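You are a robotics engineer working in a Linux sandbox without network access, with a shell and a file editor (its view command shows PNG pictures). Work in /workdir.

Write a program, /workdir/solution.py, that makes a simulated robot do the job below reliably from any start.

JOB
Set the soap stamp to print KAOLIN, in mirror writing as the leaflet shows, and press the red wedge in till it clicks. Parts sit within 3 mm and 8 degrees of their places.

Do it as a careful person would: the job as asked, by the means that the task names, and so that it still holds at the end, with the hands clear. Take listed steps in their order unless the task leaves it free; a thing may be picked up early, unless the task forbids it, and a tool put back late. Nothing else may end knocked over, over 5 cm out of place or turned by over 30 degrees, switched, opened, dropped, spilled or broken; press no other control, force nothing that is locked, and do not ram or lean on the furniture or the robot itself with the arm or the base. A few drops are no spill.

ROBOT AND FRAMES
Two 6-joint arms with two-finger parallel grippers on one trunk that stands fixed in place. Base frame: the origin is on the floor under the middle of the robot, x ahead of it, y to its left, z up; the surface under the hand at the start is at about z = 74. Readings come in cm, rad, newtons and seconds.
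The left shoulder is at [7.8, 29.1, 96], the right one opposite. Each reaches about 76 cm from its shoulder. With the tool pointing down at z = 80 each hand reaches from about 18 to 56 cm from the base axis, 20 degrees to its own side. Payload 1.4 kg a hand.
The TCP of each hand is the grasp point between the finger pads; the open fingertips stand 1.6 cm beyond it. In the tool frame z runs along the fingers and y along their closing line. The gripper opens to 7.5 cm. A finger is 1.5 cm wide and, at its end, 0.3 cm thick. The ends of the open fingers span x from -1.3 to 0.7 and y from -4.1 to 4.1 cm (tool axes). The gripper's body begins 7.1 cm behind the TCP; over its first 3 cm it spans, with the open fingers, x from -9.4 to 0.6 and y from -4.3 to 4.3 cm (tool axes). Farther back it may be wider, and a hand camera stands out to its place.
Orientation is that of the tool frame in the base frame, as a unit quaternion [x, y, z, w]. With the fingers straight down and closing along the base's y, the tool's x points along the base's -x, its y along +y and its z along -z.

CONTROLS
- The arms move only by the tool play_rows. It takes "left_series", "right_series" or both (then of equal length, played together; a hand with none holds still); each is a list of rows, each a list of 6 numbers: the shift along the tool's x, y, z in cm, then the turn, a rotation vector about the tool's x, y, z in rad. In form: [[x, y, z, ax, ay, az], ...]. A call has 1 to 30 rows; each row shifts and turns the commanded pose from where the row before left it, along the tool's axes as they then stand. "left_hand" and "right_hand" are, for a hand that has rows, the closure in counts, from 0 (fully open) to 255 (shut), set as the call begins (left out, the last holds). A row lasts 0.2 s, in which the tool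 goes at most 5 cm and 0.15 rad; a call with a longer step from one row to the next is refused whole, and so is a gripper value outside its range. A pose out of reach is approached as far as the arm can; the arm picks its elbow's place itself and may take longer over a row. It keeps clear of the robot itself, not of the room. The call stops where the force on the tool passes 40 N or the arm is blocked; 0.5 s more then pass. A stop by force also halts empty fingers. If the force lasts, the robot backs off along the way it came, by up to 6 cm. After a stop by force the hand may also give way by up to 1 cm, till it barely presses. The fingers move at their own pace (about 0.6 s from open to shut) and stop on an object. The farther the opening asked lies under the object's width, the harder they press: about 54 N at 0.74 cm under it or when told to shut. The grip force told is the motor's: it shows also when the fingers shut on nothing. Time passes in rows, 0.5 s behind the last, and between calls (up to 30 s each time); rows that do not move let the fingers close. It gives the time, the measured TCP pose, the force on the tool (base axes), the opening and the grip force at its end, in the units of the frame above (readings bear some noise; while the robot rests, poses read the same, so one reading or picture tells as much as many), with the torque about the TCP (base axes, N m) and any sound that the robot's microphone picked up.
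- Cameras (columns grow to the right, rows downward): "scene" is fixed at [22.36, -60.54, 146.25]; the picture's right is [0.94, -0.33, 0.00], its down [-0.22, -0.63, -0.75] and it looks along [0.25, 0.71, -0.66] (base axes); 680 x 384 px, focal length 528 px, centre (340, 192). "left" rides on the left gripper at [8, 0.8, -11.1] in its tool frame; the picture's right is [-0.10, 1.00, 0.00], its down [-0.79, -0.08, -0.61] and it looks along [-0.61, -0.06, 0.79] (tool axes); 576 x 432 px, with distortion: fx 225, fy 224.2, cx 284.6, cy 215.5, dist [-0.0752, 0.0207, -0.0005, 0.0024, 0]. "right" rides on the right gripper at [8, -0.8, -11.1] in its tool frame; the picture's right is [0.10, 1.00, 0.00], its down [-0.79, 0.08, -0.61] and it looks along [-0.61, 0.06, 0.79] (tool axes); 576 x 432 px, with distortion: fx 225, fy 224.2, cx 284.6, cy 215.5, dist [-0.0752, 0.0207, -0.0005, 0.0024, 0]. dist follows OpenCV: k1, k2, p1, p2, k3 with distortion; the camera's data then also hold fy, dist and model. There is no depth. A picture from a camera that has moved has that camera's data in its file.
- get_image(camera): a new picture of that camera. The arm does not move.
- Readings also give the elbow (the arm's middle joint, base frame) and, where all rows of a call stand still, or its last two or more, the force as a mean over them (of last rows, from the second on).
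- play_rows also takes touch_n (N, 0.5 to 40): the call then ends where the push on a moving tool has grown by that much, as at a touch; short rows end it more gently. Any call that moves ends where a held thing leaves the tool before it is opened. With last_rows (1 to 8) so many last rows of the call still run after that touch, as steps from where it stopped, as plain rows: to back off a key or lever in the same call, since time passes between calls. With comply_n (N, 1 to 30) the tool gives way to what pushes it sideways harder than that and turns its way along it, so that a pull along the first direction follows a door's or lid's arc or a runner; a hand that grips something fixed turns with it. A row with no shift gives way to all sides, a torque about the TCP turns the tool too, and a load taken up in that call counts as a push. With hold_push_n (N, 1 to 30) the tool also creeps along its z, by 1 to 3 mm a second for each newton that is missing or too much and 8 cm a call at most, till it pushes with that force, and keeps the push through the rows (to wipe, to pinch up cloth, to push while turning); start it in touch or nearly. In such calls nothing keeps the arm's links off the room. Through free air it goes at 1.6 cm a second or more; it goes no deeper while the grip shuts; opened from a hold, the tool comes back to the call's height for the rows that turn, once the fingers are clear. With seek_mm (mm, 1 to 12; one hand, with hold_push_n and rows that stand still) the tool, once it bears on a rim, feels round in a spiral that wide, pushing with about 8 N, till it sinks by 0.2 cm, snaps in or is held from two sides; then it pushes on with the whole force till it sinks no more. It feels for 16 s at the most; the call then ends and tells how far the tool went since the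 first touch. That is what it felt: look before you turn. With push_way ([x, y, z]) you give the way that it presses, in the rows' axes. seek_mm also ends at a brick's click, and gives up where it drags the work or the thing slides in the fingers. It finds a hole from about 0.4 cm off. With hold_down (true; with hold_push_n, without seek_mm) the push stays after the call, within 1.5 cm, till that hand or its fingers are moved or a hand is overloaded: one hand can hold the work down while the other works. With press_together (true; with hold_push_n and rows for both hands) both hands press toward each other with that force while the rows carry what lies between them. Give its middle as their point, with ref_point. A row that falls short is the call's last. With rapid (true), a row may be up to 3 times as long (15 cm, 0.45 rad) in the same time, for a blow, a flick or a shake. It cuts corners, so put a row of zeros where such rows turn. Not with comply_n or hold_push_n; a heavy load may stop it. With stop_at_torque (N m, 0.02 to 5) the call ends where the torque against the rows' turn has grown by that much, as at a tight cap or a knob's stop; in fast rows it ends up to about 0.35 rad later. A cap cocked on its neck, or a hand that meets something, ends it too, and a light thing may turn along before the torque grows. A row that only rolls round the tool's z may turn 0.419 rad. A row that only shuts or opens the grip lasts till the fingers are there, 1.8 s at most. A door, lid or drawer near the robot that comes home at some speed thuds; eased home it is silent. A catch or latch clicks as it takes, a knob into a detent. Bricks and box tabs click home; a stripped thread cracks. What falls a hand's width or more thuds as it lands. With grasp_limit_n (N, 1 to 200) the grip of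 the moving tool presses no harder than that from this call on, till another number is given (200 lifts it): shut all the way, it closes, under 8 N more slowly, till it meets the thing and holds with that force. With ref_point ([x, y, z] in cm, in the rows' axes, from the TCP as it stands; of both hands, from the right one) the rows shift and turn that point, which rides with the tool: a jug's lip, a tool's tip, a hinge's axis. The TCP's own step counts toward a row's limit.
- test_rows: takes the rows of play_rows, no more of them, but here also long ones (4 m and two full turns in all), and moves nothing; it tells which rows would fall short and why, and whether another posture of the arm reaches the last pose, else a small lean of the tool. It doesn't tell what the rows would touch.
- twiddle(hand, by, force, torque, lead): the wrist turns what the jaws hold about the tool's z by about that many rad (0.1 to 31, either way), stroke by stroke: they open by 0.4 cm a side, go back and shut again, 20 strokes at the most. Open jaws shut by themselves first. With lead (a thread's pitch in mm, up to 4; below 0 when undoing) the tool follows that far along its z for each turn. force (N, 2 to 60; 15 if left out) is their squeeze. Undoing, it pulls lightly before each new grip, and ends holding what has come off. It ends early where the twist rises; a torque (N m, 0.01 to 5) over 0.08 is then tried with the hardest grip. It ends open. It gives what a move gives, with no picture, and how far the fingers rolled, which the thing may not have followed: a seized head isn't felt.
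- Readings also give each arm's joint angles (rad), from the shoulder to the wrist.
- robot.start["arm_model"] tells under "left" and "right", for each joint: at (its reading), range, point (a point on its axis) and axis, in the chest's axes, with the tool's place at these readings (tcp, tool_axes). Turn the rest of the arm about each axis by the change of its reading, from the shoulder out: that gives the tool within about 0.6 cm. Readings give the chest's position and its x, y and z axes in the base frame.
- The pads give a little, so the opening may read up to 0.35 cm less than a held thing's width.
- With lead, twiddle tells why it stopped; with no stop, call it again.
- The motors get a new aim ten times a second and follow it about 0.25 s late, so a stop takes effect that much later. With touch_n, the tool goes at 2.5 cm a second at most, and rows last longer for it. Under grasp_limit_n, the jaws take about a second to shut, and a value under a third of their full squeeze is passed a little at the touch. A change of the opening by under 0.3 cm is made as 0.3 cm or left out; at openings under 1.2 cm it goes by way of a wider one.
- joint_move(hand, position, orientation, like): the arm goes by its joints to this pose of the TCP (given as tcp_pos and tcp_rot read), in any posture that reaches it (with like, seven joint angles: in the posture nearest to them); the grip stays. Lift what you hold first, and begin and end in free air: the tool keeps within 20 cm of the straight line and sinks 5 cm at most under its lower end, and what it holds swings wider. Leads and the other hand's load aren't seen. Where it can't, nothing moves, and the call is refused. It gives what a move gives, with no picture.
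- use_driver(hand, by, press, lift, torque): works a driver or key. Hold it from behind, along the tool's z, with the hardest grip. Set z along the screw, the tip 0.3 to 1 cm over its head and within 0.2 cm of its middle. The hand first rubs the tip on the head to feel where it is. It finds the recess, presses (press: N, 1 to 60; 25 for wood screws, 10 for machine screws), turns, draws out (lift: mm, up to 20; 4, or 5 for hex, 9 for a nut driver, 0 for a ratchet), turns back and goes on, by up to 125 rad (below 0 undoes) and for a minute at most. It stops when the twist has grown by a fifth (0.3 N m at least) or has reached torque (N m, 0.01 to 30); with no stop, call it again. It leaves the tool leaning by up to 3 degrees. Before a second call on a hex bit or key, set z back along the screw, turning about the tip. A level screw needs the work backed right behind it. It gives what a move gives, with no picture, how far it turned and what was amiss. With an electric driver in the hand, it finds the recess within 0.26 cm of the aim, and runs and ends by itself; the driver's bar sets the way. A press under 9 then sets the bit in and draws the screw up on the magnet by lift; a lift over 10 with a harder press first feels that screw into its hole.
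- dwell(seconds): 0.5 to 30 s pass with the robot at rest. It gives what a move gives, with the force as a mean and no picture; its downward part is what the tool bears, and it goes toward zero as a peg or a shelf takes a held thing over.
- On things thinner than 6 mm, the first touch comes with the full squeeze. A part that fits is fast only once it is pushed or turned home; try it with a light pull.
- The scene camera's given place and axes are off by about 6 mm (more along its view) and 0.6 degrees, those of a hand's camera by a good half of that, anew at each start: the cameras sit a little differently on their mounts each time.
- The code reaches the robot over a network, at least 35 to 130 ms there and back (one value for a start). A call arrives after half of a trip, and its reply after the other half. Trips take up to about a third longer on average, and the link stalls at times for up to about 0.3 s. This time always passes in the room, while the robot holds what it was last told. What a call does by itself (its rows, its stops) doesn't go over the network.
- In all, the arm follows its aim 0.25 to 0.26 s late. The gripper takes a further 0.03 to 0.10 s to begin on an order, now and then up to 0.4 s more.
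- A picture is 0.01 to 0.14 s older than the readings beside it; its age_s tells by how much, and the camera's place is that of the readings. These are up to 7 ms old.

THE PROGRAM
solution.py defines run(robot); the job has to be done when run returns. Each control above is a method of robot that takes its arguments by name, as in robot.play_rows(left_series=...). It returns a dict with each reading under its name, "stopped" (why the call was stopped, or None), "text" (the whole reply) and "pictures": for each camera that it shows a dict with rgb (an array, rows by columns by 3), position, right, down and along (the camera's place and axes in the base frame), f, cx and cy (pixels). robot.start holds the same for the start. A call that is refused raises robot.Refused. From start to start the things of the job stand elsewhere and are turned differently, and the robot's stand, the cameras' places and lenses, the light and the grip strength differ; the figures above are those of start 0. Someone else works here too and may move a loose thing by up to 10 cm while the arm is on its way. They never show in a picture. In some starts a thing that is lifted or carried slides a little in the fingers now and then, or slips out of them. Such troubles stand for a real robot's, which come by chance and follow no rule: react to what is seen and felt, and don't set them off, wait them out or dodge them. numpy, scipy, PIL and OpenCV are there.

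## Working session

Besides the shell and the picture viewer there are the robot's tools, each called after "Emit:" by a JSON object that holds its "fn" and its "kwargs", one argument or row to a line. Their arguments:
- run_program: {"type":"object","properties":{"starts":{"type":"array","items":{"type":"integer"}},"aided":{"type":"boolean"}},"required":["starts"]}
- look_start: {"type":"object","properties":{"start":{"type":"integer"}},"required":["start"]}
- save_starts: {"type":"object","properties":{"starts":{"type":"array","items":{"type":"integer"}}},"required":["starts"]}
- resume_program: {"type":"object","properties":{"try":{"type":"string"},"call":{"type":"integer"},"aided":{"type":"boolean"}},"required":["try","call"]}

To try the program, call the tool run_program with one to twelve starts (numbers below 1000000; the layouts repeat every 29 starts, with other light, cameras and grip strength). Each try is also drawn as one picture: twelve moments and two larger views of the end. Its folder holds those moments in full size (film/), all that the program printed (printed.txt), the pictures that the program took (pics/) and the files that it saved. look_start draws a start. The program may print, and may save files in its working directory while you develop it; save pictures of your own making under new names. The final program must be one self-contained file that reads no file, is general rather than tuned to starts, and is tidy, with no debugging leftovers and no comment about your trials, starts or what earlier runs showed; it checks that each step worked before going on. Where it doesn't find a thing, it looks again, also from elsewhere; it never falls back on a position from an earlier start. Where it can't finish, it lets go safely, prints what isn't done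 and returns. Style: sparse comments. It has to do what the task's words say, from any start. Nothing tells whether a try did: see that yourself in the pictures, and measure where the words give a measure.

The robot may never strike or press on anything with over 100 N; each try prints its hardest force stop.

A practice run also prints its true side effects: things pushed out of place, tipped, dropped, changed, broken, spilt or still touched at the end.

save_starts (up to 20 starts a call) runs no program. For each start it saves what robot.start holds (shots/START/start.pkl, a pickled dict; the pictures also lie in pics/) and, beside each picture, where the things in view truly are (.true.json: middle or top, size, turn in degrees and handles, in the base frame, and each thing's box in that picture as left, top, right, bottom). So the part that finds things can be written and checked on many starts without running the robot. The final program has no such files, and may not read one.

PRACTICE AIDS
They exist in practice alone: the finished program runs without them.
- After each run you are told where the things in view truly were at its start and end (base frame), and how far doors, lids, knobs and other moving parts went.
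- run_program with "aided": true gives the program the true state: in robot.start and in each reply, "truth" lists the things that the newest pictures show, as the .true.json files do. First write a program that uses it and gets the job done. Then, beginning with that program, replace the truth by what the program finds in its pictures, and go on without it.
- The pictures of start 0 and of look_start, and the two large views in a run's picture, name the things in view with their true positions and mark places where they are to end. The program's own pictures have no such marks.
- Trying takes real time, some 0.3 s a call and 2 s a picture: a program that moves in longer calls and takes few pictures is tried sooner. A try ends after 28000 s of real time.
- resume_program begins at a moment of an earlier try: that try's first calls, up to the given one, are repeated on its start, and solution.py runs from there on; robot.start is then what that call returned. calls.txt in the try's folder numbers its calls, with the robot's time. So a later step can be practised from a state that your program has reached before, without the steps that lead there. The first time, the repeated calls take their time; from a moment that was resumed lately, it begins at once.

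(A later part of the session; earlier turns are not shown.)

```bash
cd /workdir && cat src/p3_world.py
```

```text
# ---------------------------------------------------------------- what is known

TABLE_Z = 74.0


class Belief:
    """A joint Gaussian over named vectors."""

    def __init__(self):
        self.mean, self.covariance, self.index = np.zeros(0), np.zeros((0, 0)), {}

    def __getitem__(self, key):
        return self.mean[self.index[key]]

    def reset(self, key, spread, mean=0.0):
        if key not in self.index:
            self.index[key] = len(self.mean) + np.arange(len(spread))
            self.mean, self.covariance = (np.pad(a, (0, len(spread))) for a in (self.mean, self.covariance))
        self.loosen(key, spread, keep=0)
        self.mean[self.index[key]] = mean

    def loosen(self, key, spread, keep=1.0):
        i = self.index[key]
        self.mean[i] *= keep
        self.covariance[i] *= keep
        self.covariance[:, i] *= keep
        self.covariance[i, i] += np.square(spread)

    def update(self, keys, residual, noise, gate=26):
        """Pulls residual() toward zero, unless it is too far off to be believed."""
        i = np.concatenate([self.index[key] for key in keys])
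        mean = self.mean[i]

        def residual_at(x):
            self.mean[i] = x
            return residual()

        H, r = jacobian(residual_at, mean), residual_at(mean)
        S = H @ self.covariance[np.ix_(i, i)] @ H.T + noise
        if r @ np.linalg.solve(S, r) > gate:
            return False
        gain = self.covariance[:, i] @ H.T @ inv(S)
        self.mean -= gain @ r
        self.covariance -= gain @ S @ gain.T
        return True


@lru_cache(64)
def levers(q):
    """How far the hand's weight hangs out from each joint."""
    return -jacobian(lambda x: apply(forward(np.zeros(3), x), (-4, 0, -12)), np.array(q))[2]


# What lies between an arm's readings and its true pose: spread and mean.
ARM_ERRORS = {
    "zero": ([0.002, 0.003, 0.004, 0.022, 0.026, 0.04], [0, 0, 0.005, 0, 0, 0]),
    "sag": ([0, 1e-4, 5e-5, 7e-4, 22e-4, 0], [0, 2e-4, 0, 7e-4, 20e-4, 0]),
    "play": ([0.0015], [0.004]),
    "drift": ([0.001, 0.001, 0.001, 0.004, 0.004, 0.004], 0),
    "stand": ([0.3, 0.3, 0.3, 0.008, 0.008, 0.008], 0),
    "mount": ([0.35, 0.35, 0.35, 0.003, 0.003, 0.003], 0),
    "range": ([0.013, 0.01], [0.013, -0.012]),
}


class Limb:
    """One arm's readings, and the true poses that follow from them."""

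    def __init__(self, hand, start, belief):
        self.hand, self.belief = hand, belief
        self.keys = [(hand, kind) for kind in ARM_ERRORS]
        for key, (spread, mean) in zip(self.keys, ARM_ERRORS.values()):
            belief.reset(key, spread, mean)
        model = start["arm_model"][hand]
        self.base = np.r_[model["point"][0][:2], model["point"][1][2]] + start["chest position"]
        self.sense = 0
        self.finger_fits = 0
        self.read(start)
        self.mount = inv(self.read_pose) @ View(start["pictures"][hand]).read_pose
        self.last_look = self.joints

    def read(self, reply):
        self.read_pose = pose(reply[f"{self.hand}_tcp_pos"],
                              Rotation.from_quat(reply[f"{self.hand}_tcp_rot"]).as_matrix())
        self.joints = inverse(self.base, self.read_pose)
        self.opening = reply[f"{self.hand}_gripper_width"]

    def error(self, kind):
        return self.belief[self.hand, kind]

    def slack(self, q, sense):
        """True joints less read joints; sense is the way the base joint last turned."""
        slack = self.error("zero") + self.error("drift") + self.error("sag") * levers(tuple(q))
        slack[0] -= self.error("play")[0] * sense
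        return slack

    def stand(self):
        return pose(self.base) @ step(self.error("stand")) @ pose(-self.base)

    def tool(self, q=None, sense=None):
        q, sense = (self.joints, self.sense) if q is None else (q, sense)
        return self.stand() @ forward(self.base, q + self.slack(q, sense))

    def camera(self, q=None, sense=None):
        return self.tool(q, sense) @ self.lens()

    def lens(self):
        return self.mount @ step(self.error("mount"))

    def joints_for(self, T, sense=0):
        """The readings at which the tool truly has this pose, or these poses close to each other."""
        q = inverse(self.base, inv(self.stand()) @ T)
        return q - self.slack(q.reshape(-1, 6)[-1], sense)

    def begin_look(self, view):
        self.joints = inverse(self.base, view.read_pose @ inv(self.mount))
        keep = 0.85 * np.exp(-norm(self.joints - self.last_look) / 0.5)
        self.belief.loosen((self.hand, "drift"), np.multiply(ARM_ERRORS["drift"][0], np.sqrt(1 - keep ** 2)), keep)
        self.belief.loosen((self.hand, "zero"), np.multiply(ARM_ERRORS["zero"][0], 0.03))
        self.last_look = self.joints

    def see_fingers(self, view):
        fit = fit_fingers(view, inv(self.lens()), self.opening)
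        if fit.cost < 0.2:
            self.finger_fits += self.belief.update(
                [(self.hand, "mount")], lambda: step_between(fit.pose, inv(self.lens()))[:3], 0.07 ** 2 * np.eye(3))

    def hide_hand(self, view):
        for side in (-1, 1):
            for piece in finger_pieces(self.opening, side):
                view.cover(view.hidden, apply(inv(self.lens()), piece), 3)
        row, column = int(view.centre[1] + 0.2 * view.focal[1]), int(view.centre[0])
        view.hidden[row:, column - 200:column + 200] = 1


def resting(name, M):
    """M set flat on the table, on the face that it is nearest to lying on."""
    axis = 2 if name == HOLDER else abs(M[2, :3]).argmax()
    up = M[:3, axis] * np.sign(M[2, axis])
    R = Rotation.align_vectors([UP], [up])[0].as_matrix() @ M[:3, :3]
    return pose((*M[:2, 3], TABLE_Z + (0 if name == HOLDER else SIZE[name][axis] / 2)), R)


def upright(M):
    return M[2, 2] > 0.5


def flipped_like(name, M, like):
    return M @ spin(np.pi) if name in SYMMETRIC and np.trace(M[:3, :2].T @ like[:3, :2]) < 0 else M


def prior_of(spread):
    return np.diag(np.array(spread) ** -2.0)


def turned_prior(prior, M):
    """A prior given in the table's axes, in those of a part at M."""
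    R = np.kron(np.eye(2), M[:3, :3])
    return R.T @ prior @ R


@dataclass
class Part:
    parent: str
    anchor: np.ndarray
    seen_from: float = np.inf


ON_TABLE = np.array([3, 3, 0.01, 0.003, 0.003, 0.3])
FALLEN_SPREAD = np.array([0.4, 0.4, 0.01, 0.003, 0.003, 0.1])
IN_HAND = np.array([0.15, 0.02, 0.15, 0.015, 0.03, 0.01])
IN_HOLDER = np.array([0.15, 0.04, 0.02, 0.01, 0.01, 0.02])
SLID = np.array([0.3, 0.02, 0.4, 0.03, 0.2, 0.02])
NUDGED = np.array([0.15, 0.15, 0, 0, 0, 0.02])
# What a fit is off by: a share of its range, then its pose.
FIT_NOISE = {TABLE: (0.016, [0.025, 0.025, 0.02, 0.02, 0.02, 0.014]),
             HAND: (0.04, [0.03, 0.03, 0.03, 0.04, 0.04, 0.03]),
             HOLDER: (0.016, [0.03, 0.02, 0.03, 0.02, 0.015, 0.008])}
BLOCK_PRIOR = prior_of([1, 1, 1, 0.07, 0.07, 0.5])
FALLEN_PRIOR = prior_of([1, 1, 0.1, 0.02, 0.02, 0.5])
HOLDER_PRIOR = prior_of([1, 1, 1, 0.07, 0.07, 0.2])
HELD_PRIOR = prior_of([0.4, 0.4, 0.4, 0.1, 0.1, 0.1])
POSTURES = [turn(deg(axis)) for axis in ((0, 0, 0), (180, 0, 0), (90, 0, 0), (-90, 0, 0), (0, 90, 0), (0, -90, 0))]
WORK_AREA = (np.array([48.0, 8.0]), np.array([29.0, 42.0]))


class World:
    """Where the parts and the hands truly are, from all pictures so far."""

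    def __init__(self, start):
        self.belief = Belief()
        self.limbs = {hand: Limb(hand, start, self.belief) for hand in HANDS}
        self.parts, self.last_place = {}, {}
        self.spots, self.view, self.holder_due = [], None, False
        self.clutter = Clutter()

    def put(self, name, parent, anchor, spread):
        self.parts[name] = Part(parent, anchor, self.parts[name].seen_from if name in self.parts else np.inf)
        self.belief.reset(name, spread)

    def forget(self, name):
        self.last_place[name] = self.place(name)[:2, 3]
        del self.parts[name]

    def attach(self, limb, name):
        """The fingers centre the block between them and, unless they hold its edges, square it up."""
        M = inv(limb.tool()) @ self.place(name)
        axis, R = abs(M[1, :3]).argmax(), np.eye(3)
        if limb.opening < SIZE[name][axis] + 0.05:
            R = Rotation.align_vectors([(0, np.sign(M[1, axis]), 0)], [M[:3, axis]])[0].as_matrix()
        self.put(name, limb.hand, pose(M[:3, 3] * (1, 0, 1), R @ M[:3, :3]), IN_HAND)

    def detach(self, name, parent):
        M = self.place(name)
        if parent == TABLE:
            self.put(name, TABLE, resting(name, M), ON_TABLE)
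        else:
            self.put(name, HOLDER, flipped_like(name, slot(name), inv(self.place(HOLDER)) @ M), IN_HOLDER)

    def on(self, parent):
        if parent == HOLDER and HOLDER not in self.parts:
            return []
        return [name for name, part in self.parts.items() if part.parent == parent and name != HOLDER]

    def excess(self, name):
        """How far a part in the holder stands toward the red end from its place."""
        return max(self.local(name)[0, 3] - slot(name)[0, 3], 0)

    def row_excess(self, name):
        return sum(self.excess(other) for other in ORDER[:ORDER.index(name)][-1:])

    def local(self, name):
        x, anchor = self.belief[name], self.parts[name].anchor
        return pose(anchor[:3, 3] + x[:3], turn(x[3:]) @ anchor[:3, :3])

    def place(self, name):
        parent = self.parts[name].parent
        if parent == TABLE:
            return self.local(name)
        return (self.place(HOLDER) if parent == HOLDER else self.limbs[parent].tool()) @ self.local(name)

    def strays(self):
        """Small things on the open table that have no name yet."""
        spots = [xy for xy in self.spots if np.all(abs(xy - WORK_AREA[0]) < WORK_AREA[1] - (3, 0))
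                 and self.clutter.distance(np.array([(*xy, TABLE_Z + 2)]))[0] > 1
                 and self.clutter.bare_share(xy, 2.5, 4) > 0.6]
        if HOLDER in self.parts:
            holder = inv(self.place(HOLDER))
            spots = [xy for xy in spots if np.any(abs(apply(holder, (*xy, TABLE_Z))[:2]) > BASE_HALF + 0.5)]
        return spots

    def expected(self, limb, name):
        return inv(limb.camera()) @ self.place(name)

    def weigh(self, limb, name, fit):
        parent = self.parts[name].parent
        kind = int(name == HOLDER)
        ranging, spread = FIT_NOISE[HOLDER if kind else TABLE if parent == TABLE else HAND]
        ray = np.r_[inv(fit.pose)[:3, 3] - kind * RIM * UP, 0, 0, 0]
        noise = inv(fit.information) * (1 + 3 * kind) + np.outer(ray, ray) * ranging ** 2 + np.diag(spread) ** 2

        def residual():
            M = flipped_like(name, self.expected(limb, name), fit.pose)
            return step_between(fit.pose, M) - fit.offset - limb.error("range")[kind] * ray * norm(ray) / 28

        return self.belief.update(limb.keys + [name], residual, noise)

    def weigh_moved(self, limb, name, fit, spread):
        """As weigh, but where the fit is too far off, the part may have moved by this much."""
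        if self.weigh(limb, name, fit):
            return True
        self.belief.loosen(name, spread)
        return self.weigh(limb, name, fit)

    def note(self, limb, name, fit):
        """Takes in a part seen on the table; a far sighting doesn't overrule a nearer one."""
        distance, known = norm(fit.pose[:3, 3]), self.parts.get(name)
        if known and (known.parent != TABLE or not upright(known.anchor)):
            return False
        M = resting(name, limb.camera() @ fit.pose)
        if not (known and self.weigh(limb, name, fit)):
            if known and np.all(abs(step_between(M, flipped_like(name, self.place(name), M))) < 8 * NUDGED + 0.1):
                return distance < 30 and self.weigh_moved(limb, name, fit, 3 * NUDGED)
            rivals = [other for other in self.on(TABLE) if norm(self.place(other)[:2, 3] - M[:2, 3]) < 1.3]
            rivals = set(rivals + [name] * bool(known))
            if distance > 30 and any(self.parts[other].seen_from < distance for other in rivals):
                return False
            for other in rivals - {name}:
                self.forget(other)
            self.put(name, TABLE, M, ON_TABLE)
            if not self.weigh(limb, name, fit):
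                self.forget(name)
                return False
        self.parts[name].seen_from = min(self.parts[name].seen_from, distance)
        return True

    def covered(self, view, camera, names, grow=2):
        mask = view.hidden.copy()
        for name in names:
            corners = apply(inv(camera) @ self.place(name), outline(name))
            if corners[:, 2].min() > 2:
                view.cover(mask, corners, grow)
        return mask

    def see_held(self, view, limb, name):
        self.belief.loosen(name, SLID / 10)
        M, mask = self.expected(limb, name), np.zeros_like(view.hidden)
        for other in self.on(HOLDER):
            corners = apply(self.expected(limb, other), outline(other))
            if norm(corners[4:].mean(0)) < norm(M[:3, 3]):
                view.cover(mask, corners, 3)
        patch = Patch(view, name, M, 16, mask, HAND)
        for sunk in (0, 0.4, 0.8):
            fit = patch.fit(name, inv(limb.camera()) @ raised(self.place(name), -sunk), HELD_PRIOR, 10)
            if fit.cost < 0.22:
                return self.weigh_moved(limb, name, fit, SLID)
        return False

    def track(self, limb, name, setting):
        """Whether a known block on the table shows in the last picture, however flat the view of it."""
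        if name not in self.parts:
            return False
        M = self.expected(limb, name)
        fit = Patch(self.view, name, M, 10, self.view.hidden, setting).fit(name, M, HELD_PRIOR, 10)
        return fit.cost < 0.25 and self.weigh_moved(limb, name, fit, NUDGED)

    def see_seated(self, limb, name):
        """Whether the last picture shows the letter in its place in the row, the right way up."""
        view, M, top = self.view, self.expected(limb, HOLDER) @ slot(name), SIZE[name][2] / 2 * UP
        if not view.free(view.project(apply(M, outline(name)[4:]))).all() or inv(M)[2, 3] < 0.45 * norm(M[:3, 3]):
            return False
        found, score = letter_in_row(view, name, M)
        if score < 0.65 or (name not in SYMMETRIC and score < letter_in_row(view, name, found @ spin(np.pi))[1]):
            return False
        direction = apply(found, top) / norm(apply(found, top))
        for _ in range(2):
            if self.belief.update(limb.keys + [name, HOLDER], lambda: np.cross(
                    apply(self.expected(limb, name), top), direction), 0.07 ** 2 * np.eye(3)):
                return True
            self.belief.loosen(name, (0.4, 0, 0, 0, 0, 0))
        return False

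    def sighting(self, limb):
        return self.view, limb, limb.joints, limb.sense

    def see_fallen(self, name, xy, sightings):
        """Tells from several pictures on which face the part lies at xy, if it is there."""
        others = [other for other in self.on(TABLE) + [HOLDER] * (HOLDER in self.parts) if other != name]
        looks = []
        for view, limb, q, sense in sightings:
            camera = limb.camera(q, sense)
            mask, M = self.covered(view, camera, others), inv(camera) @ pose((*xy, TABLE_Z + 1))
            if view.free(view.project(apply(M, outline(name))), mask).sum() > 5:
                looks.append((camera, Silhouette(view, name, M, mask), Patch(view, name, M, 16, mask)))
        if not looks:
            return False

        def matched(M):
            poses, overlaps = [], []
            for camera, silhouette, _ in looks:
                seen, overlap = silhouette.match(inv(camera) @ M)
                ray = camera[:3, :3] @ seen[:3, 3]
                poses.append(pose(camera[:3, 3] + ray * (M[2, 3] - camera[2, 3]) / ray[2], M[:3, :3]))
                overlaps.append(overlap)
            return np.mean(overlaps) - 0.3 * np.var(poses, 0).sum(), poses

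        def drawn(overlap, poses):
            fits = [patch.fit(name, inv(camera) @ M, turned_prior(FALLEN_PRIOR, M))
                    for M, (camera, _, patch) in zip(poses, looks)]
            score = np.mean([np.log(fit.total + 1) + 2 * min(fit.cost, 0.5) for fit in fits]) - 5 * overlap
            return score, resting(name, looks[-1][0] @ fits[-1].pose)

        guesses = [matched(resting(name, pose((*xy, 0)) @ spin(yaw) @ pose(R=R)))
                   for R in POSTURES for yaw in deg(np.arange(0, 360, 10))]
        likely = []
        for overlap, poses in sorted(guesses, key=lambda guess: -guess[0]):
            turns = [turn_of(inv(poses[0]) @ flipped_like(name, other[0], poses[0])) for _, other in likely]
            if overlap > 0.7 and len(likely) < 12 and all(norm(t) > 0.5 for t in turns):
                likely.append((overlap, poses))
        if not likely:
            return False
        M = min((drawn(*guess) for guess in likely), key=lambda entry: entry[0])[1]
        self.put(name, TABLE, M, FALLEN_SPREAD)
        self.spots = [spot for spot in self.spots if norm(spot - M[:2, 3]) > 2]
        return True

    def see_holder(self, view, limb, search):
        mask = self.covered(view, limb.camera(), self.on(HOLDER) + self.on(TABLE))
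        self.holder_due = False
        if HOLDER in self.parts and norm(self.expected(limb, HOLDER)[:3, 3]) < 50:
            M = self.expected(limb, HOLDER)
            if view.free(view.project(apply(M, outline(HOLDER)))).sum() > 1:
                fit = fit_holder(view, M, HOLDER_PRIOR, mask)
                self.holder_due = fit.total > 30
                if fit.cost < 0.3 and self.weigh(limb, HOLDER, fit):
                    return True
                if fit.cost < 0.15 and self.holder_due and norm(M[:3, 3]) < 30:
                    return self.weigh_moved(limb, HOLDER, fit, 3 * NUDGED)
        if not search:
            return False
        guess, score = holder_guess(view, inv(limb.camera()) @ pose((*WORK_AREA[0], TABLE_Z)), WORK_AREA[1])
        if score < (0.35 if any(part.parent == HOLDER for part in self.parts.values()) else 0.6):
            return False
        fit = fit_holder(view, guess, HOLDER_PRIOR, view.hidden)
        return fit.cost < 0.3 and stripe_shown(view, fit.pose) and self.note(limb, HOLDER, fit)

    def see_blocks(self, view, limb, middle, half):
        mask = self.covered(view, limb.camera(), [HOLDER] * (HOLDER in self.parts) + self.on(HOLDER))
        camera = limb.camera()

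        def plain(xy):
            """Whether a block there would show well."""
            M = pose((*xy, TABLE_Z + 1.2))
            pixels = view.project(apply(inv(camera) @ M, outline(WEDGE)))
            away = camera[:3, 3] - M[:3, 3]
            return (norm(away) < 46 and away[2] > np.sin(deg(36)) * norm(away) and view.free(pixels, mask).all()
                    and np.all(abs(xy - middle) < half))

        level = inv(camera) @ pose((*middle, TABLE_Z + 1.2))
        spots = [(camera @ M)[:2, 3] for M in block_spots(view, level, half, mask)]
        due = [self.place(name)[:2, 3] for name in self.on(TABLE)]
        due = [xy for xy in due if plain(xy) and all(norm(xy - spot) > 1.5 for spot in spots)]
        self.spots = [xy for xy in self.spots if not plain(xy) and all(norm(xy - spot) > 2 for spot in spots)]
        seen = set()
        for xy in filter(plain, spots + due):
            hints = [(name, self.expected(limb, name)) for name in self.on(TABLE) if norm(self.place(name)[:2, 3] - xy) < 1.5]
            if any(not upright(self.place(name)) for name, _ in hints):
                continue
            found = identify(view, inv(camera) @ pose((*xy, TABLE_Z + 1.2)), BLOCK_PRIOR, mask, hints)
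            if found and found[0] not in seen and self.note(limb, *found):
                seen.add(found[0])
        known = [self.place(name)[:2, 3] for name in self.on(TABLE)]
        spots = [xy for xy in spots if HOLDER in self.parts and coloured(view, inv(camera) @ pose((*xy, TABLE_Z + 1.2)))]
        self.spots = [xy for xy in self.spots + spots if all(norm(xy - other) > 2 for other in known)]
        return seen

    def observe(self, hand, picture, area=None, holder_wanted=False):
        """Takes in a picture and tells which parts it showed; area is where to look for loose blocks."""
        limb, view = self.limbs[hand], View(picture)
        limb.begin_look(view)
        if limb.opening > FULL_OPENING - 0.3 and limb.finger_fits < 4:
            limb.see_fingers(view)
        limb.hide_hand(view)
        seen = {name for name in self.on(hand) if self.see_held(view, limb, name)}
        view.hidden = self.covered(view, limb.camera(), self.on(hand), 3)
        if self.see_holder(view, limb, holder_wanted or HOLDER not in self.parts):
            seen.add(HOLDER)
        if area is not None:
            seen |= self.see_blocks(view, limb, *area)
            parts = self.covered(view, limb.camera(), seen - set(self.on(hand)), 4) > view.hidden
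            self.clutter.add(view, limb, parts, [self.place(name)[:2, 3] for name in seen])
        self.view = view
        return seen


class Clutter:
    """How high other things may stand: a place is free where the table was seen through it."""

    ORIGIN, SHAPE = np.array([10.0, -60.0, TABLE_Z]), (80, 135, 36)
    UNSEEN, LOW, EDGE, LEAN = 18.0, 3.0, 23.0, 2.2

    def __init__(self):
        self.cells = np.moveaxis(np.indices(self.SHAPE[:2]), 0, -1) + self.ORIGIN[:2]
        self.heights = self.UNSEEN + np.maximum(self.cells[..., 0] - 68, 0)
        self.near_parts = np.zeros(self.SHAPE[:2], bool)
        self.waiting, self.distances = [], None

    def add(self, view, limb, parts, places):
        for xy in places:
            self.near_parts |= norm(self.cells - xy, axis=-1) < 14
        brassy, ruddy = cv2.blur(view.brassy, (5, 5)), cv2.blur(view.ruddy, (5, 5))
        table = (brassy > -0.09) & (brassy < 0.15) & (ruddy > -0.05) & (ruddy < 0.12) & (view.image[..., 1] > 0.3)
        table = cv2.morphologyEx((table & (view.hidden == 0)).astype(np.uint8), cv2.MORPH_OPEN, np.ones((5, 5)))
        _, labels, stats, _ = cv2.connectedComponentsWithStats(table)
        table = (table > 0) & (stats[labels, cv2.CC_STAT_AREA] > 12000)
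        blocked = cv2.dilate((~(table | parts)).astype(np.uint8), np.ones((3, 3)))
        self.waiting.append((view, blocked, limb, limb.joints, limb.sense))

    def carve(self):
        """Done as late as can be, when the cameras' poses are known best."""
        levels = np.arange(26)
        voxels = np.moveaxis(np.indices((*self.SHAPE[:2], len(levels))), 0, -1) + self.ORIGIN
        for view, blocked, limb, q, sense in self.waiting:
            camera = limb.camera(q, sense)
            points = apply(inv(camera), voxels)
            distance = norm(points, axis=-1)
            free = (view.free(view.project(points), blocked) & (points[..., 2] > 0.45 * distance)
                    & (camera[2, 3] - voxels[..., 2] > 0.45 * distance))
            free = free[..., :-1] & free[..., 1:]
            self.heights = np.minimum(self.heights, np.where(free.any(-1), free.argmax(-1), np.inf))
        self.waiting = []
        # Polished things mirror the table, so away from the parts anything at all counts as tall.
        heights = np.where(self.near_parts | (self.heights < 2), self.heights, np.maximum(self.heights, self.UNSEEN))
        heights = np.minimum(heights, self.leaflets(heights > self.LOW))
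        heights[(heights <= self.LOW) | (self.cells[..., 0] < self.EDGE)] = 0
        self.distances = ndimage.distance_transform_edt(np.arange(self.SHAPE[2]) >= heights[..., None])

    def leaflets(self, tall):
        """Long straight things at the back are leaflets, and those lean away."""
        lines = [cv2.line(np.zeros((13, 27), np.uint8), (0, k), (26, 12 - k), 1) for k in range(13)]
        back = (tall & (self.cells[..., 0] > 55)).astype(np.uint8)
        straight = np.max([cv2.morphologyEx(back, cv2.MORPH_OPEN, line) for line in lines], 0)
        straight = cv2.dilate(straight, np.ones((3, 5))) & back
        return np.where(straight, 1 + self.LEAN * np.cumsum(straight, 0), np.inf)

    def distance(self, points):
        if self.waiting:
            self.carve()
        return ndimage.map_coordinates(self.distances, np.moveaxis(points - self.ORIGIN, -1, 0),
                                       order=1, mode="nearest") - 0.5

    def bare_share(self, xy, inner, outer):
        if self.waiting:
            self.carve()
        away = norm(self.cells - xy, axis=-1)
        return np.mean(self.heights[(away >= inner) & (away < outer)] <= 1)
```

```bash
cd /workdir && cat src/p4_plan.py src/p5_motion.py
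```

```text
# ---------------------------------------------------------------- planning

# Balls round the gripper, wrist and camera, with room to spare: x, y, z in the tool, and radius.
HAND_BALLS = np.array([(x, y, -8.3, 2.1) for x in np.linspace(-8.5, -0.3, 4) for y in np.linspace(-3.4, 3.4, 4)]
                      + [(-4.4, 0, z, 5.4) for z in (-13, -17, -21, -25)]
                      + [(9.2, -1.2, -11.3, 2.7), (9.2, 1.2, -11.3, 2.7), (4.5, 0, -13, 3.0)])
FIXED_BOXES = [(pose((0, 0, TABLE_Z - 50)), (200, 200, 50)), (pose((0, 0, 0)), (16.3, 70, 84.5)),
               (pose((0, 0, 0)), (12, 70, 130))]
TILTS = deg([-12, 0, 10, 20, 30, 38, 44])
TIPPING = ((deg(-30), deg(44)), (deg(44), deg(-30)))
OPEN_BY, CONTACT_GRID = 1.3, 0.04
LOOK_RISE, SLOT_RISE = 5.0, 3.6
LIFT = np.array([0, -1, 0, 1, 0, 0])
SKEWS = deg([-15, 15, -30, 30, 45])
# Poses high over everything, for the left hand: position, yaw and tilt.
PARK = ((28, 42, 98), 0, 9)
SURVEY = (((31, 24, 96), 0, 5), ((32, 4, 96), -25, 5), ((48, 6, 96), -15, 20), ((47, 28, 96), 5, 15))


def high_pose(hand, position, yaw, tilt):
    return pose(np.multiply(position, (1, SIDE[hand], 1)), facing(deg(yaw) * SIDE[hand], deg(tilt)))


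@lru_cache(None)
def hand_balls(opening):
    heights, backs, thicknesses = np.transpose(FINGER_CUTS)
    fingers = [(x, side * (opening / 2 + np.interp(h, heights, thicknesses)), TIP - h, 0.25 + 0.08 * h)
               for h in (0, 0.7, 1.4, 2.2, 3.2, 4.7, 6.5) for side in (-1, 1)
               for x in np.linspace(np.interp(h, heights, backs), FINGER_FRONT, 3 + int(h / 2))]
    return np.r_[HAND_BALLS, fingers]


def box_of(name, M):
    if name == HOLDER:
        return M, (*BASE_HALF, RIM)
    return M, SIZE[name] / 2


def box_distances(boxes, points):
    frames, halves = np.array([inv(M) for M, _ in boxes]), np.array([half for _, half in boxes])
    beyond = abs(points @ frames[:, :3, :3].transpose(0, 2, 1) + frames[:, None, :3, 3]) - halves[:, None]
    return (norm(np.maximum(beyond, 0), axis=-1) + np.minimum(beyond.max(-1), 0)).min(0)


@lru_cache(None)
def finger_contact(tilt, depth):
    """Where a finger's face lies within depth of its lowest point, and the TCP's height over that point."""
    heights, backs, _ = np.transpose(FINGER_CUTS)
    x, h = np.meshgrid(np.arange(FINGER_FRONT, -4, -CONTACT_GRID), np.arange(0, 3, CONTACT_GRID))
    points = np.stack([x, 0 * x, TIP - h], -1)[x > np.interp(h, heights, backs)] @ facing(0, tilt).T
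    lowest = points[:, 2].min()
    return points[points[:, 2] < lowest + depth, 0], -lowest


@dataclass
class Grip:
    hand: str
    tool: np.ndarray
    width: float
    merit: float
    goal: np.ndarray = None


def grip_on(hand, name, M, yaw, tilt, tip_height, shun=0):
    """A grip across a block at M, in its frame; the fingers don't overhang the side opposite to shun."""
    level = pose(M[:3, 3]) @ spin(yaw)
    corners = apply(inv(level) @ M, solid(name)[0])
    low, high = corners.min(0), corners.max(0)
    xs, tcp_height = finger_contact(tilt, round(high[2] - low[2] - tip_height, 1))
    offset = -xs.mean()
    if shun:
        offset = shun * max(shun * offset, 0.12 - high[0] - (shun * xs).min())
    area = np.sum(abs(xs + offset) < high[0]) * CONTACT_GRID ** 2
    tool = inv(M) @ level @ pose((offset, 0, low[2] + tip_height + tcp_height), facing(0, tilt))
    return Grip(hand, tool, high[1] - low[1], 2 * min(area, 0.9) - 5 * (tilt - deg(12)) ** 2)


def level_heading(M):
    axis = M[:3, abs(M[2, :3]).argmin()]
    return np.arctan2(axis[1], axis[0])


def best_of(grips):
    return max((grip for grip in grips if grip.merit > -np.inf), key=lambda grip: grip.merit, default=None)


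class Planner:
    def __init__(self, world):
        self.world = world
        self.random = np.random.default_rng(0)
        self.whim = 0.0

    def boxes(self, hand, ignore=()):
        world = self.world
        parked = high_pose(HANDS[hand == HANDS[0]], *PARK)
        boxes = FIXED_BOXES + [(parked @ pose((0.5, 0, -15)), (11, 6.5, 17))]
        boxes += [(pose((*xy, TABLE_Z + 1.2)), (0.9, 0.9, 1.2)) for xy in world.strays()]
        names = world.on(TABLE) + world.on(HOLDER) + [HOLDER] * (HOLDER in world.parts)
        return boxes + [box_of(name, world.place(name)) for name in names if name not in ignore]

    def clearance(self, poses, balls, boxes):
        points = (balls[:, :3] @ poses[:, :3, :3].transpose(0, 2, 1) + poses[:, None, :3, 3]).reshape(-1, 3)
        radii = np.tile(balls[:, 3], len(poses))
        return min((box_distances(boxes, points) - radii).min(),
                   (self.world.clutter.distance(points) - np.maximum(radii, 0.6)).min())

    def merit(self, hand, T, opening, boxes, rise=LOOK_RISE):
        """How comfortably the tool comes down to T."""
        poses = np.array([raised(T, height) for height in (rise + 1.5, rise / 2, 0)])
        limb = self.world.limbs[hand]
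        if joint_room(inverse(limb.base, poses)) < 0:
            return -np.inf
        room = joint_room(limb.joints_for(poses))
        clear = self.clearance(poses, hand_balls(round(opening, 1)), boxes) if room > 1 else -1
        if clear < 0:
            return -np.inf
        return 0.5 * min(room, 3) + 2 * min(clear, 0.6) + self.whim * self.random.normal()

    def insertions(self, name, holder, tilts=TILTS):
        """The grips with which the part can be set into a holder at this pose."""
        grips, M = [], holder @ slot(name)
        for hand in HANDS:
            boxes = self.boxes(hand, [HOLDER, name] + self.world.on(HOLDER))
            for side, tilt in product((1, -1), tilts):
                grip = grip_on(hand, name, M, heading(M) + np.pi * (side < 0), tilt,
                               RIM - FLOOR + 0.22, side * (name != ORDER[0]))
                grip.merit += self.merit(hand, M @ grip.tool, grip.width + OPEN_BY, boxes, SLOT_RISE)
                grip.merit += 0.12 * side * slot(name)[0, 3]
                grip.goal = np.eye(4)
                grips += [grip] * bool(grip.merit > -np.inf)
        return grips

    def fetching(self, name, M, insertions, boxes):
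        """The best grip that takes an upright block from M straight to its slot."""
        grips = []
        for grip, flip in product(insertions, (spin(0), spin(np.pi))[:1 + (name in SYMMETRIC)]):
            merit = self.merit(grip.hand, M @ flip @ grip.tool, grip.width + OPEN_BY, boxes[grip.hand])
            grips.append(Grip(grip.hand, flip @ grip.tool, grip.width, grip.merit + merit, flip))
        return best_of(grips)

    def free_places(self, name, near):
        boxes = self.boxes(HANDS[0], [name])[len(FIXED_BOXES):]
        places = np.array([(x, y, TABLE_Z + 1) for x in range(28, 57, 3) for y in range(-21, 37, 3)], float)
        places = places[box_distances(boxes, places) > 4, :2]
        cost = norm(places - near, axis=1) + 1.5 * norm((places - (40, 0)) * (1, 0.5), axis=1)
        chosen = []
        for xy in places[np.argsort(cost + 10 * self.whim * self.random.normal(size=len(cost)))]:
            if all(norm(xy - other) > 5 for other in chosen) and self.world.clutter.bare_share(xy, 0, 4) == 1:
                chosen.append(xy)
        return chosen[:10]

    def loose_grips(self, name, M, tilts, boxes, skews=(0,)):
        """The grips that can take the block off the table; a skew one holds it by two edges."""
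        grips = []
        for hand, quarter, skew, tilt in product(HANDS, range(4), skews, tilts):
            tip_height = max(0.4, -apply(pose(R=M[:3, :3]), outline(name))[:, 2].min() - 0.3)
            grip = grip_on(hand, name, M, level_heading(M) + quarter * np.pi / 2 + skew, tilt, tip_height)
            grip.merit += self.merit(hand, M @ grip.tool, grip.width + OPEN_BY, boxes[hand]) - bool(skew)
            grips += [grip] * bool(grip.merit > -np.inf)
        return sorted(grips, key=lambda grip: -grip.merit)

    def set_down(self, name, grip, R, places, boxes, drop=0.0):
        """The grip with the best goal on the table for a block turned like R about any upright axis."""
        height = drop - apply(pose(R=R), outline(name))[:, 2].min()
        for xy in places:
            goals = [pose((*xy, TABLE_Z + height)) @ spin(yaw) @ pose(R=R) for yaw in deg(np.arange(0, 360, 30))]
            found = best_of(Grip(grip.hand, grip.tool, grip.width, grip.merit + self.merit(
                grip.hand, goal @ grip.tool, grip.width + OPEN_BY, boxes[grip.hand]), goal) for goal in goals)
            if found:
                return found

    def righting(self, name, M, places, boxes):
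        """A grip and a goal that roll a fallen block a quarter turn toward upright."""
        for first, last in TIPPING:
            for grip in self.loose_grips(name, M, [first], boxes):
                axis = (M @ grip.tool)[:3, 1]
                R = turn(axis * (first - last)) @ M[:3, :3]
                found = R[2, 2] > M[2, 2] + 0.5 and self.set_down(name, grip, R, places, boxes)
                if found:
                    return found

    def staging(self, M, grips, places, onward, boxes):
        """One of the grips, with a goal on the table from which onward() finds a way."""
        found = []
        for xy in places:
            for yaw in deg(np.arange(0, 360, 30)):
                goal = pose((*xy, M[2, 3])) @ spin(yaw) @ pose(R=M[:3, :3])
                there = best_of(Grip(grip.hand, grip.tool, grip.width, grip.merit + self.merit(
                    grip.hand, goal @ grip.tool, grip.width + OPEN_BY, boxes[grip.hand]), goal) for grip in grips)
                further = there and onward(goal)
                if further:
                    there.merit += further.merit
                    found.append(there)
            if len(found) > 5:
                break
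        return best_of(found)

    def next_move(self, name):
        """A grip on the block, and whether it leads into the holder rather than back to the table."""
        world = self.world
        M, boxes = world.place(name), {hand: self.boxes(hand, [name]) for hand in HANDS}
        places = self.free_places(name, M[:2, 3])
        if upright(M):
            ways = (partial(self.fetching, name, insertions=self.insertions(name, world.place(HOLDER), tilts), boxes=boxes)
                    for tilts in (TILTS[:4], TILTS[:5], TILTS))
        else:
            ways = [partial(self.righting, name, places=places, boxes=boxes)]
        grips = self.loose_grips(name, M, TILTS, boxes)
        if not grips or grips[0].merit < 1.5:
            grips += self.loose_grips(name, M, TILTS, boxes, SKEWS)[:6]
        for onward in ways:
            grip = onward(M)
            if grip:
                return grip, upright(M)
            grip = self.staging(M, grips, places, onward, boxes)
            if grip:
                return grip, False
        return None, False

    def unloading(self, limb, name):
        """A goal on the table for the block in the hand."""
        M, grip = self.world.place(name), Grip(limb.hand, inv(self.world.local(name)), limb.opening, 0)
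        places, boxes = self.free_places(name, M[:2, 3]), {limb.hand: self.boxes(limb.hand)}
        for drop, R in product((0, 0.8), (resting(name, M)[:3, :3], M[:3, :3])):
            found = self.set_down(name, grip, R, places, boxes, drop)
            if found:
                return found

    def viewpoint(self, hand, point, distance, bearing=None):
        """A tool pose from which the camera looks at the point, if possible along this bearing."""
        limb, boxes = self.world.limbs[hand], self.boxes(hand)
        outward = np.arctan2(*(point[:2] - limb.base[:2])[::-1])
        sight, best = turn([0, deg(-18), 0])[:, 2], (-np.inf, None)
        for yaw, tilt, extra in product(deg(np.arange(-120, 121, 30)), deg([0, 12, 24, 32]), (0, 6, 12)):
            R = facing(outward + yaw, tilt)
            T = pose(point - R @ (limb.mount[:3, 3] + (distance + extra) * sight), R)
            if bearing is None:
                astray = abs(yaw) / 4 + 2 * tilt
            else:
                astray = 2 * abs(wrap(outward + yaw - bearing)) + 2 * abs(tilt - deg(24))
            merit = self.merit(hand, T, limb.opening, boxes, 0) - astray - extra / 8
            if merit > best[0] and self.clearance(T[None], self.hand_and_load(limb), boxes) < 2:
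                continue
            best = max(best, (merit, T), key=lambda entry: entry[0])
        return best

    def hand_and_load(self, limb):
        loads = [np.c_[apply(self.world.local(name), outline(name)), np.full(8, 0.3)] for name in self.world.on(limb.hand)]
        return np.vstack([hand_balls(round(limb.opening, 1)), *loads])

    def hemmed_in(self, limb):
        """Whether the hand had better go straight up before it goes anywhere else."""
        balls, boxes = self.hand_and_load(limb), self.boxes(limb.hand)
        here, above = (self.clearance(raised(limb.tool(), height)[None], balls, boxes) for height in (0, 3))
        return here < 0.8 and above > here + 0.2 and joint_room(limb.joints_for(raised(limb.tool(), 3))) > 0.3

    def lifts(self, limb, q):
        """Joints that hold the hand ever higher over where q has it."""
        T, found = forward(limb.base, q), [q]
        for height in (3, 6, 10, 15, 21):
            above = inverse(limb.base, raised(T, height))
            found.append(above if joint_room(above) > 0.5 else np.clip(found[-1] + 0.1 * LIFT, JOINT_LOW + 0.05, JOINT_HIGH - 0.05))
        return found

    def route(self, limb, goal):
        """Joint waypoints to the goal, as low as leaves the hand and its load clear."""
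        balls, boxes = self.hand_and_load(limb), self.boxes(limb.hand)
        boxes[1:3] = [(M, np.subtract(half, 1.5)) for M, half in boxes[1:3]]

        def clear(a, b):
            path = np.linspace(a, b, 2 + int(abs(b - a)[:3].max() / 0.04 + abs(b - a)[3:].max() / 0.15))
            offset = limb.slack(b, 0)
            return self.clearance(np.array([limb.stand() @ forward(limb.base, q + offset) for q in path]), balls, boxes)

        def legs(q):
            least = min(clear(q, q), 1.0) - 0.3
            return [(k, above, clear(q, above) - least) for k, above in enumerate(self.lifts(limb, q))]

        def direct(start, end):
            options = []
            for (up, a, first), (down, b, last) in sorted(product(legs(start), legs(end)), key=lambda p: p[0][0] + p[1][0]):
                options.append((min(first, last, clear(a, b) - 1.2), [a] * (up > 0) + [b] * (down > 0) + [end]))
                if options[-1][0] > 0:
                    break
            return max(options, key=lambda option: option[0])

        spare, waypoints = direct(limb.joints, goal)
        if spare < 0:
            hub = limb.joints_for(pose((34, 18 * SIDE[limb.hand], 98), facing(0, 0)))
            (first, there), (last, onward) = direct(limb.joints, hub), direct(hub, goal)
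            if min(first, last) > spare + 0.2:
                spare, waypoints = min(first, last), there + onward
        return waypoints if spare > -0.8 else None


# ---------------------------------------------------------------- motion

class Setback(Exception):
    """A step didn't work; the job goes on from a fresh look."""


class Lost(Setback):
    """A search of the whole table found nothing."""


# A joint starts to follow only once its command leads by this much.
FRICTION = np.array([10, 24, 20, 17, 17, 15]) * 1e-3
REACH = np.array([50, 50, 35, 25, 25, 20])
GRIP_FORCE, HOME_FORCE, MOST_FORCE = 22, 16, 33


class Arm:
    def __init__(self, robot, limb):
        self.robot, self.limb, self.hand = robot, limb, limb.hand
        self.reply = robot.start
        self.command = self.goal = None
        self.bias, self.lean = np.zeros(6), np.zeros(6)
        self.learnt_at = np.zeros(6)
        self.clicked = False

    def call(self, control, **arguments):
        self.reply = getattr(self.robot, control)(**arguments)
        self.limb.read(self.reply)
        for sound in re.findall("snap|click|pop", str(self.reply.get("heard", ""))):
            self.clicked = sound != "pop"

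    def rows(self, rows, **options):
        """Whether all rows were played as given."""
        for k in range(0, len(rows), 30):
            self.call("play_rows", **{f"{self.hand}_series": np.round(rows[k:k + 30], 6).tolist()}, **options)
            if self.reply["stopped"] or "as far as the arm can" in self.reply["text"]:
                return False
        return True

    def play(self, commands, **options):
        rows, at = [], self.command
        for T in commands:
            whole = step_between(at, T)
            for left in range(int(max(norm(whole[:3]) / 4, norm(whole[3:]) / 0.13)) + 1, 0, -1):
                rows.append(step_between(at, T) / left)
                at = at @ step(rows[-1])
        self.command = None
        if not self.rows(rows, **options):
            raise Setback(f"the {self.hand} arm stopped: {self.reply['stopped'] or 'out of reach'}")
        self.command = at

    def regain(self, height):
        """Rises out of any contact and makes the command known again."""
        goal = self.limb.read_pose[2, 3] + height
        for _ in range(8):
            if self.limb.read_pose[2, 3] >= goal:
                break
            self.rows([np.r_[self.limb.read_pose[2, :3] * 0.7, 0, 0, 0]] * 3)
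        q = np.clip(self.limb.joints, JOINT_LOW + 0.02, JOINT_HIGH - 0.02)
        T = forward(self.limb.base, q)
        self.call("joint_move", hand=self.hand, position=T[:3, 3].tolist(), like=self.reply[f"{self.hand}_joint angles"],
                  orientation=Rotation.from_matrix(T[:3, :3]).as_quat().tolist())
        self.command, self.goal, self.lean = T, self.limb.joints, np.zeros(6)

    def drive(self, waypoints, pace, pause=0, **options):
        """Takes the joint readings through the waypoints, at pace cm a row."""
        commands = []
        for q in waypoints:
            if joint_room(q) < 0:
                raise Setback(f"the {self.hand} arm can't reach that far")
        for q in waypoints:
            move = q - self.goal
            lean = np.where(abs(move) > 0.003, np.sign(move), self.lean)
            path = np.linspace(self.goal, q, int(abs(move * REACH).max() / pace) + 2)
            commands += list(path[int(np.all(lean == self.lean)):] + lean * FRICTION)
            commands += commands[-1:] * pause
            self.goal, self.lean = q, lean
        commands += commands[-1:] * 2
        self.limb.sense = self.lean[0]
        self.play([forward(self.limb.base, np.clip(q + self.bias, JOINT_LOW, JOINT_HIGH)) for q in commands], **options)

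    def line(self, A, B, pace=0.5):
        """Moves the tool straight from where it was sent to, near the true pose A, to the true pose B."""
        whole = step_between(A, B)
        shares = np.linspace(0, 1, int(norm(whole[:3]) / 1.7) + 2)[1:]
        self.drive(self.limb.joints_for(np.array([A @ step(whole * s) for s in shares]), self.lean[0]), pace)

    def rise(self, height):
        T = self.limb.tool(self.goal, self.lean[0])
        self.line(T, raised(T, height), 0.8)

    def approach(self, T, height=1.5, sense=1):
        """Comes down to the true pose T with every joint running the same way each time."""
        above, goal = self.limb.joints_for(np.array([raised(T, height), T]), sense)
        way = np.where(abs(goal - above) > 0.003, np.sign(goal - above), 1)
        way[0] = sense
        self.drive([above, np.clip(above - 1.4 * way * FRICTION, JOINT_LOW, JOINT_HIGH), above, goal], 0.6)
        gain = 0.8 if norm(goal - self.learnt_at) > 0.3 else 0.5
        self.bias = np.clip(self.bias + gain * (goal - self.limb.joints), -0.04, 0.04)
        self.learnt_at = goal

    def open_to(self, width):
        self.play([self.command], **{f"{self.hand}_hand": round(255 * (1 - width / FULL_OPENING))})

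    def squeeze(self, force=GRIP_FORCE):
        self.play([self.command] * 2, grasp_limit_n=force, **{f"{self.hand}_hand": 255})

    def press(self, opening):
        """Pushes straight down, ever harder, till a click is heard; lets go before it eases off."""
        start = self.command
        for depth in np.arange(1, 8, 0.6):
            self.play([raised(start, -depth)] * 3)
            if self.reply[f"{self.hand}_wrist_force"][2] > (HOME_FORCE if self.clicked else MOST_FORCE):
                break
        self.open_to(opening)
        self.play([raised(start, -depth * share) for share in (0.6, 0.3, 0, 0)])
```

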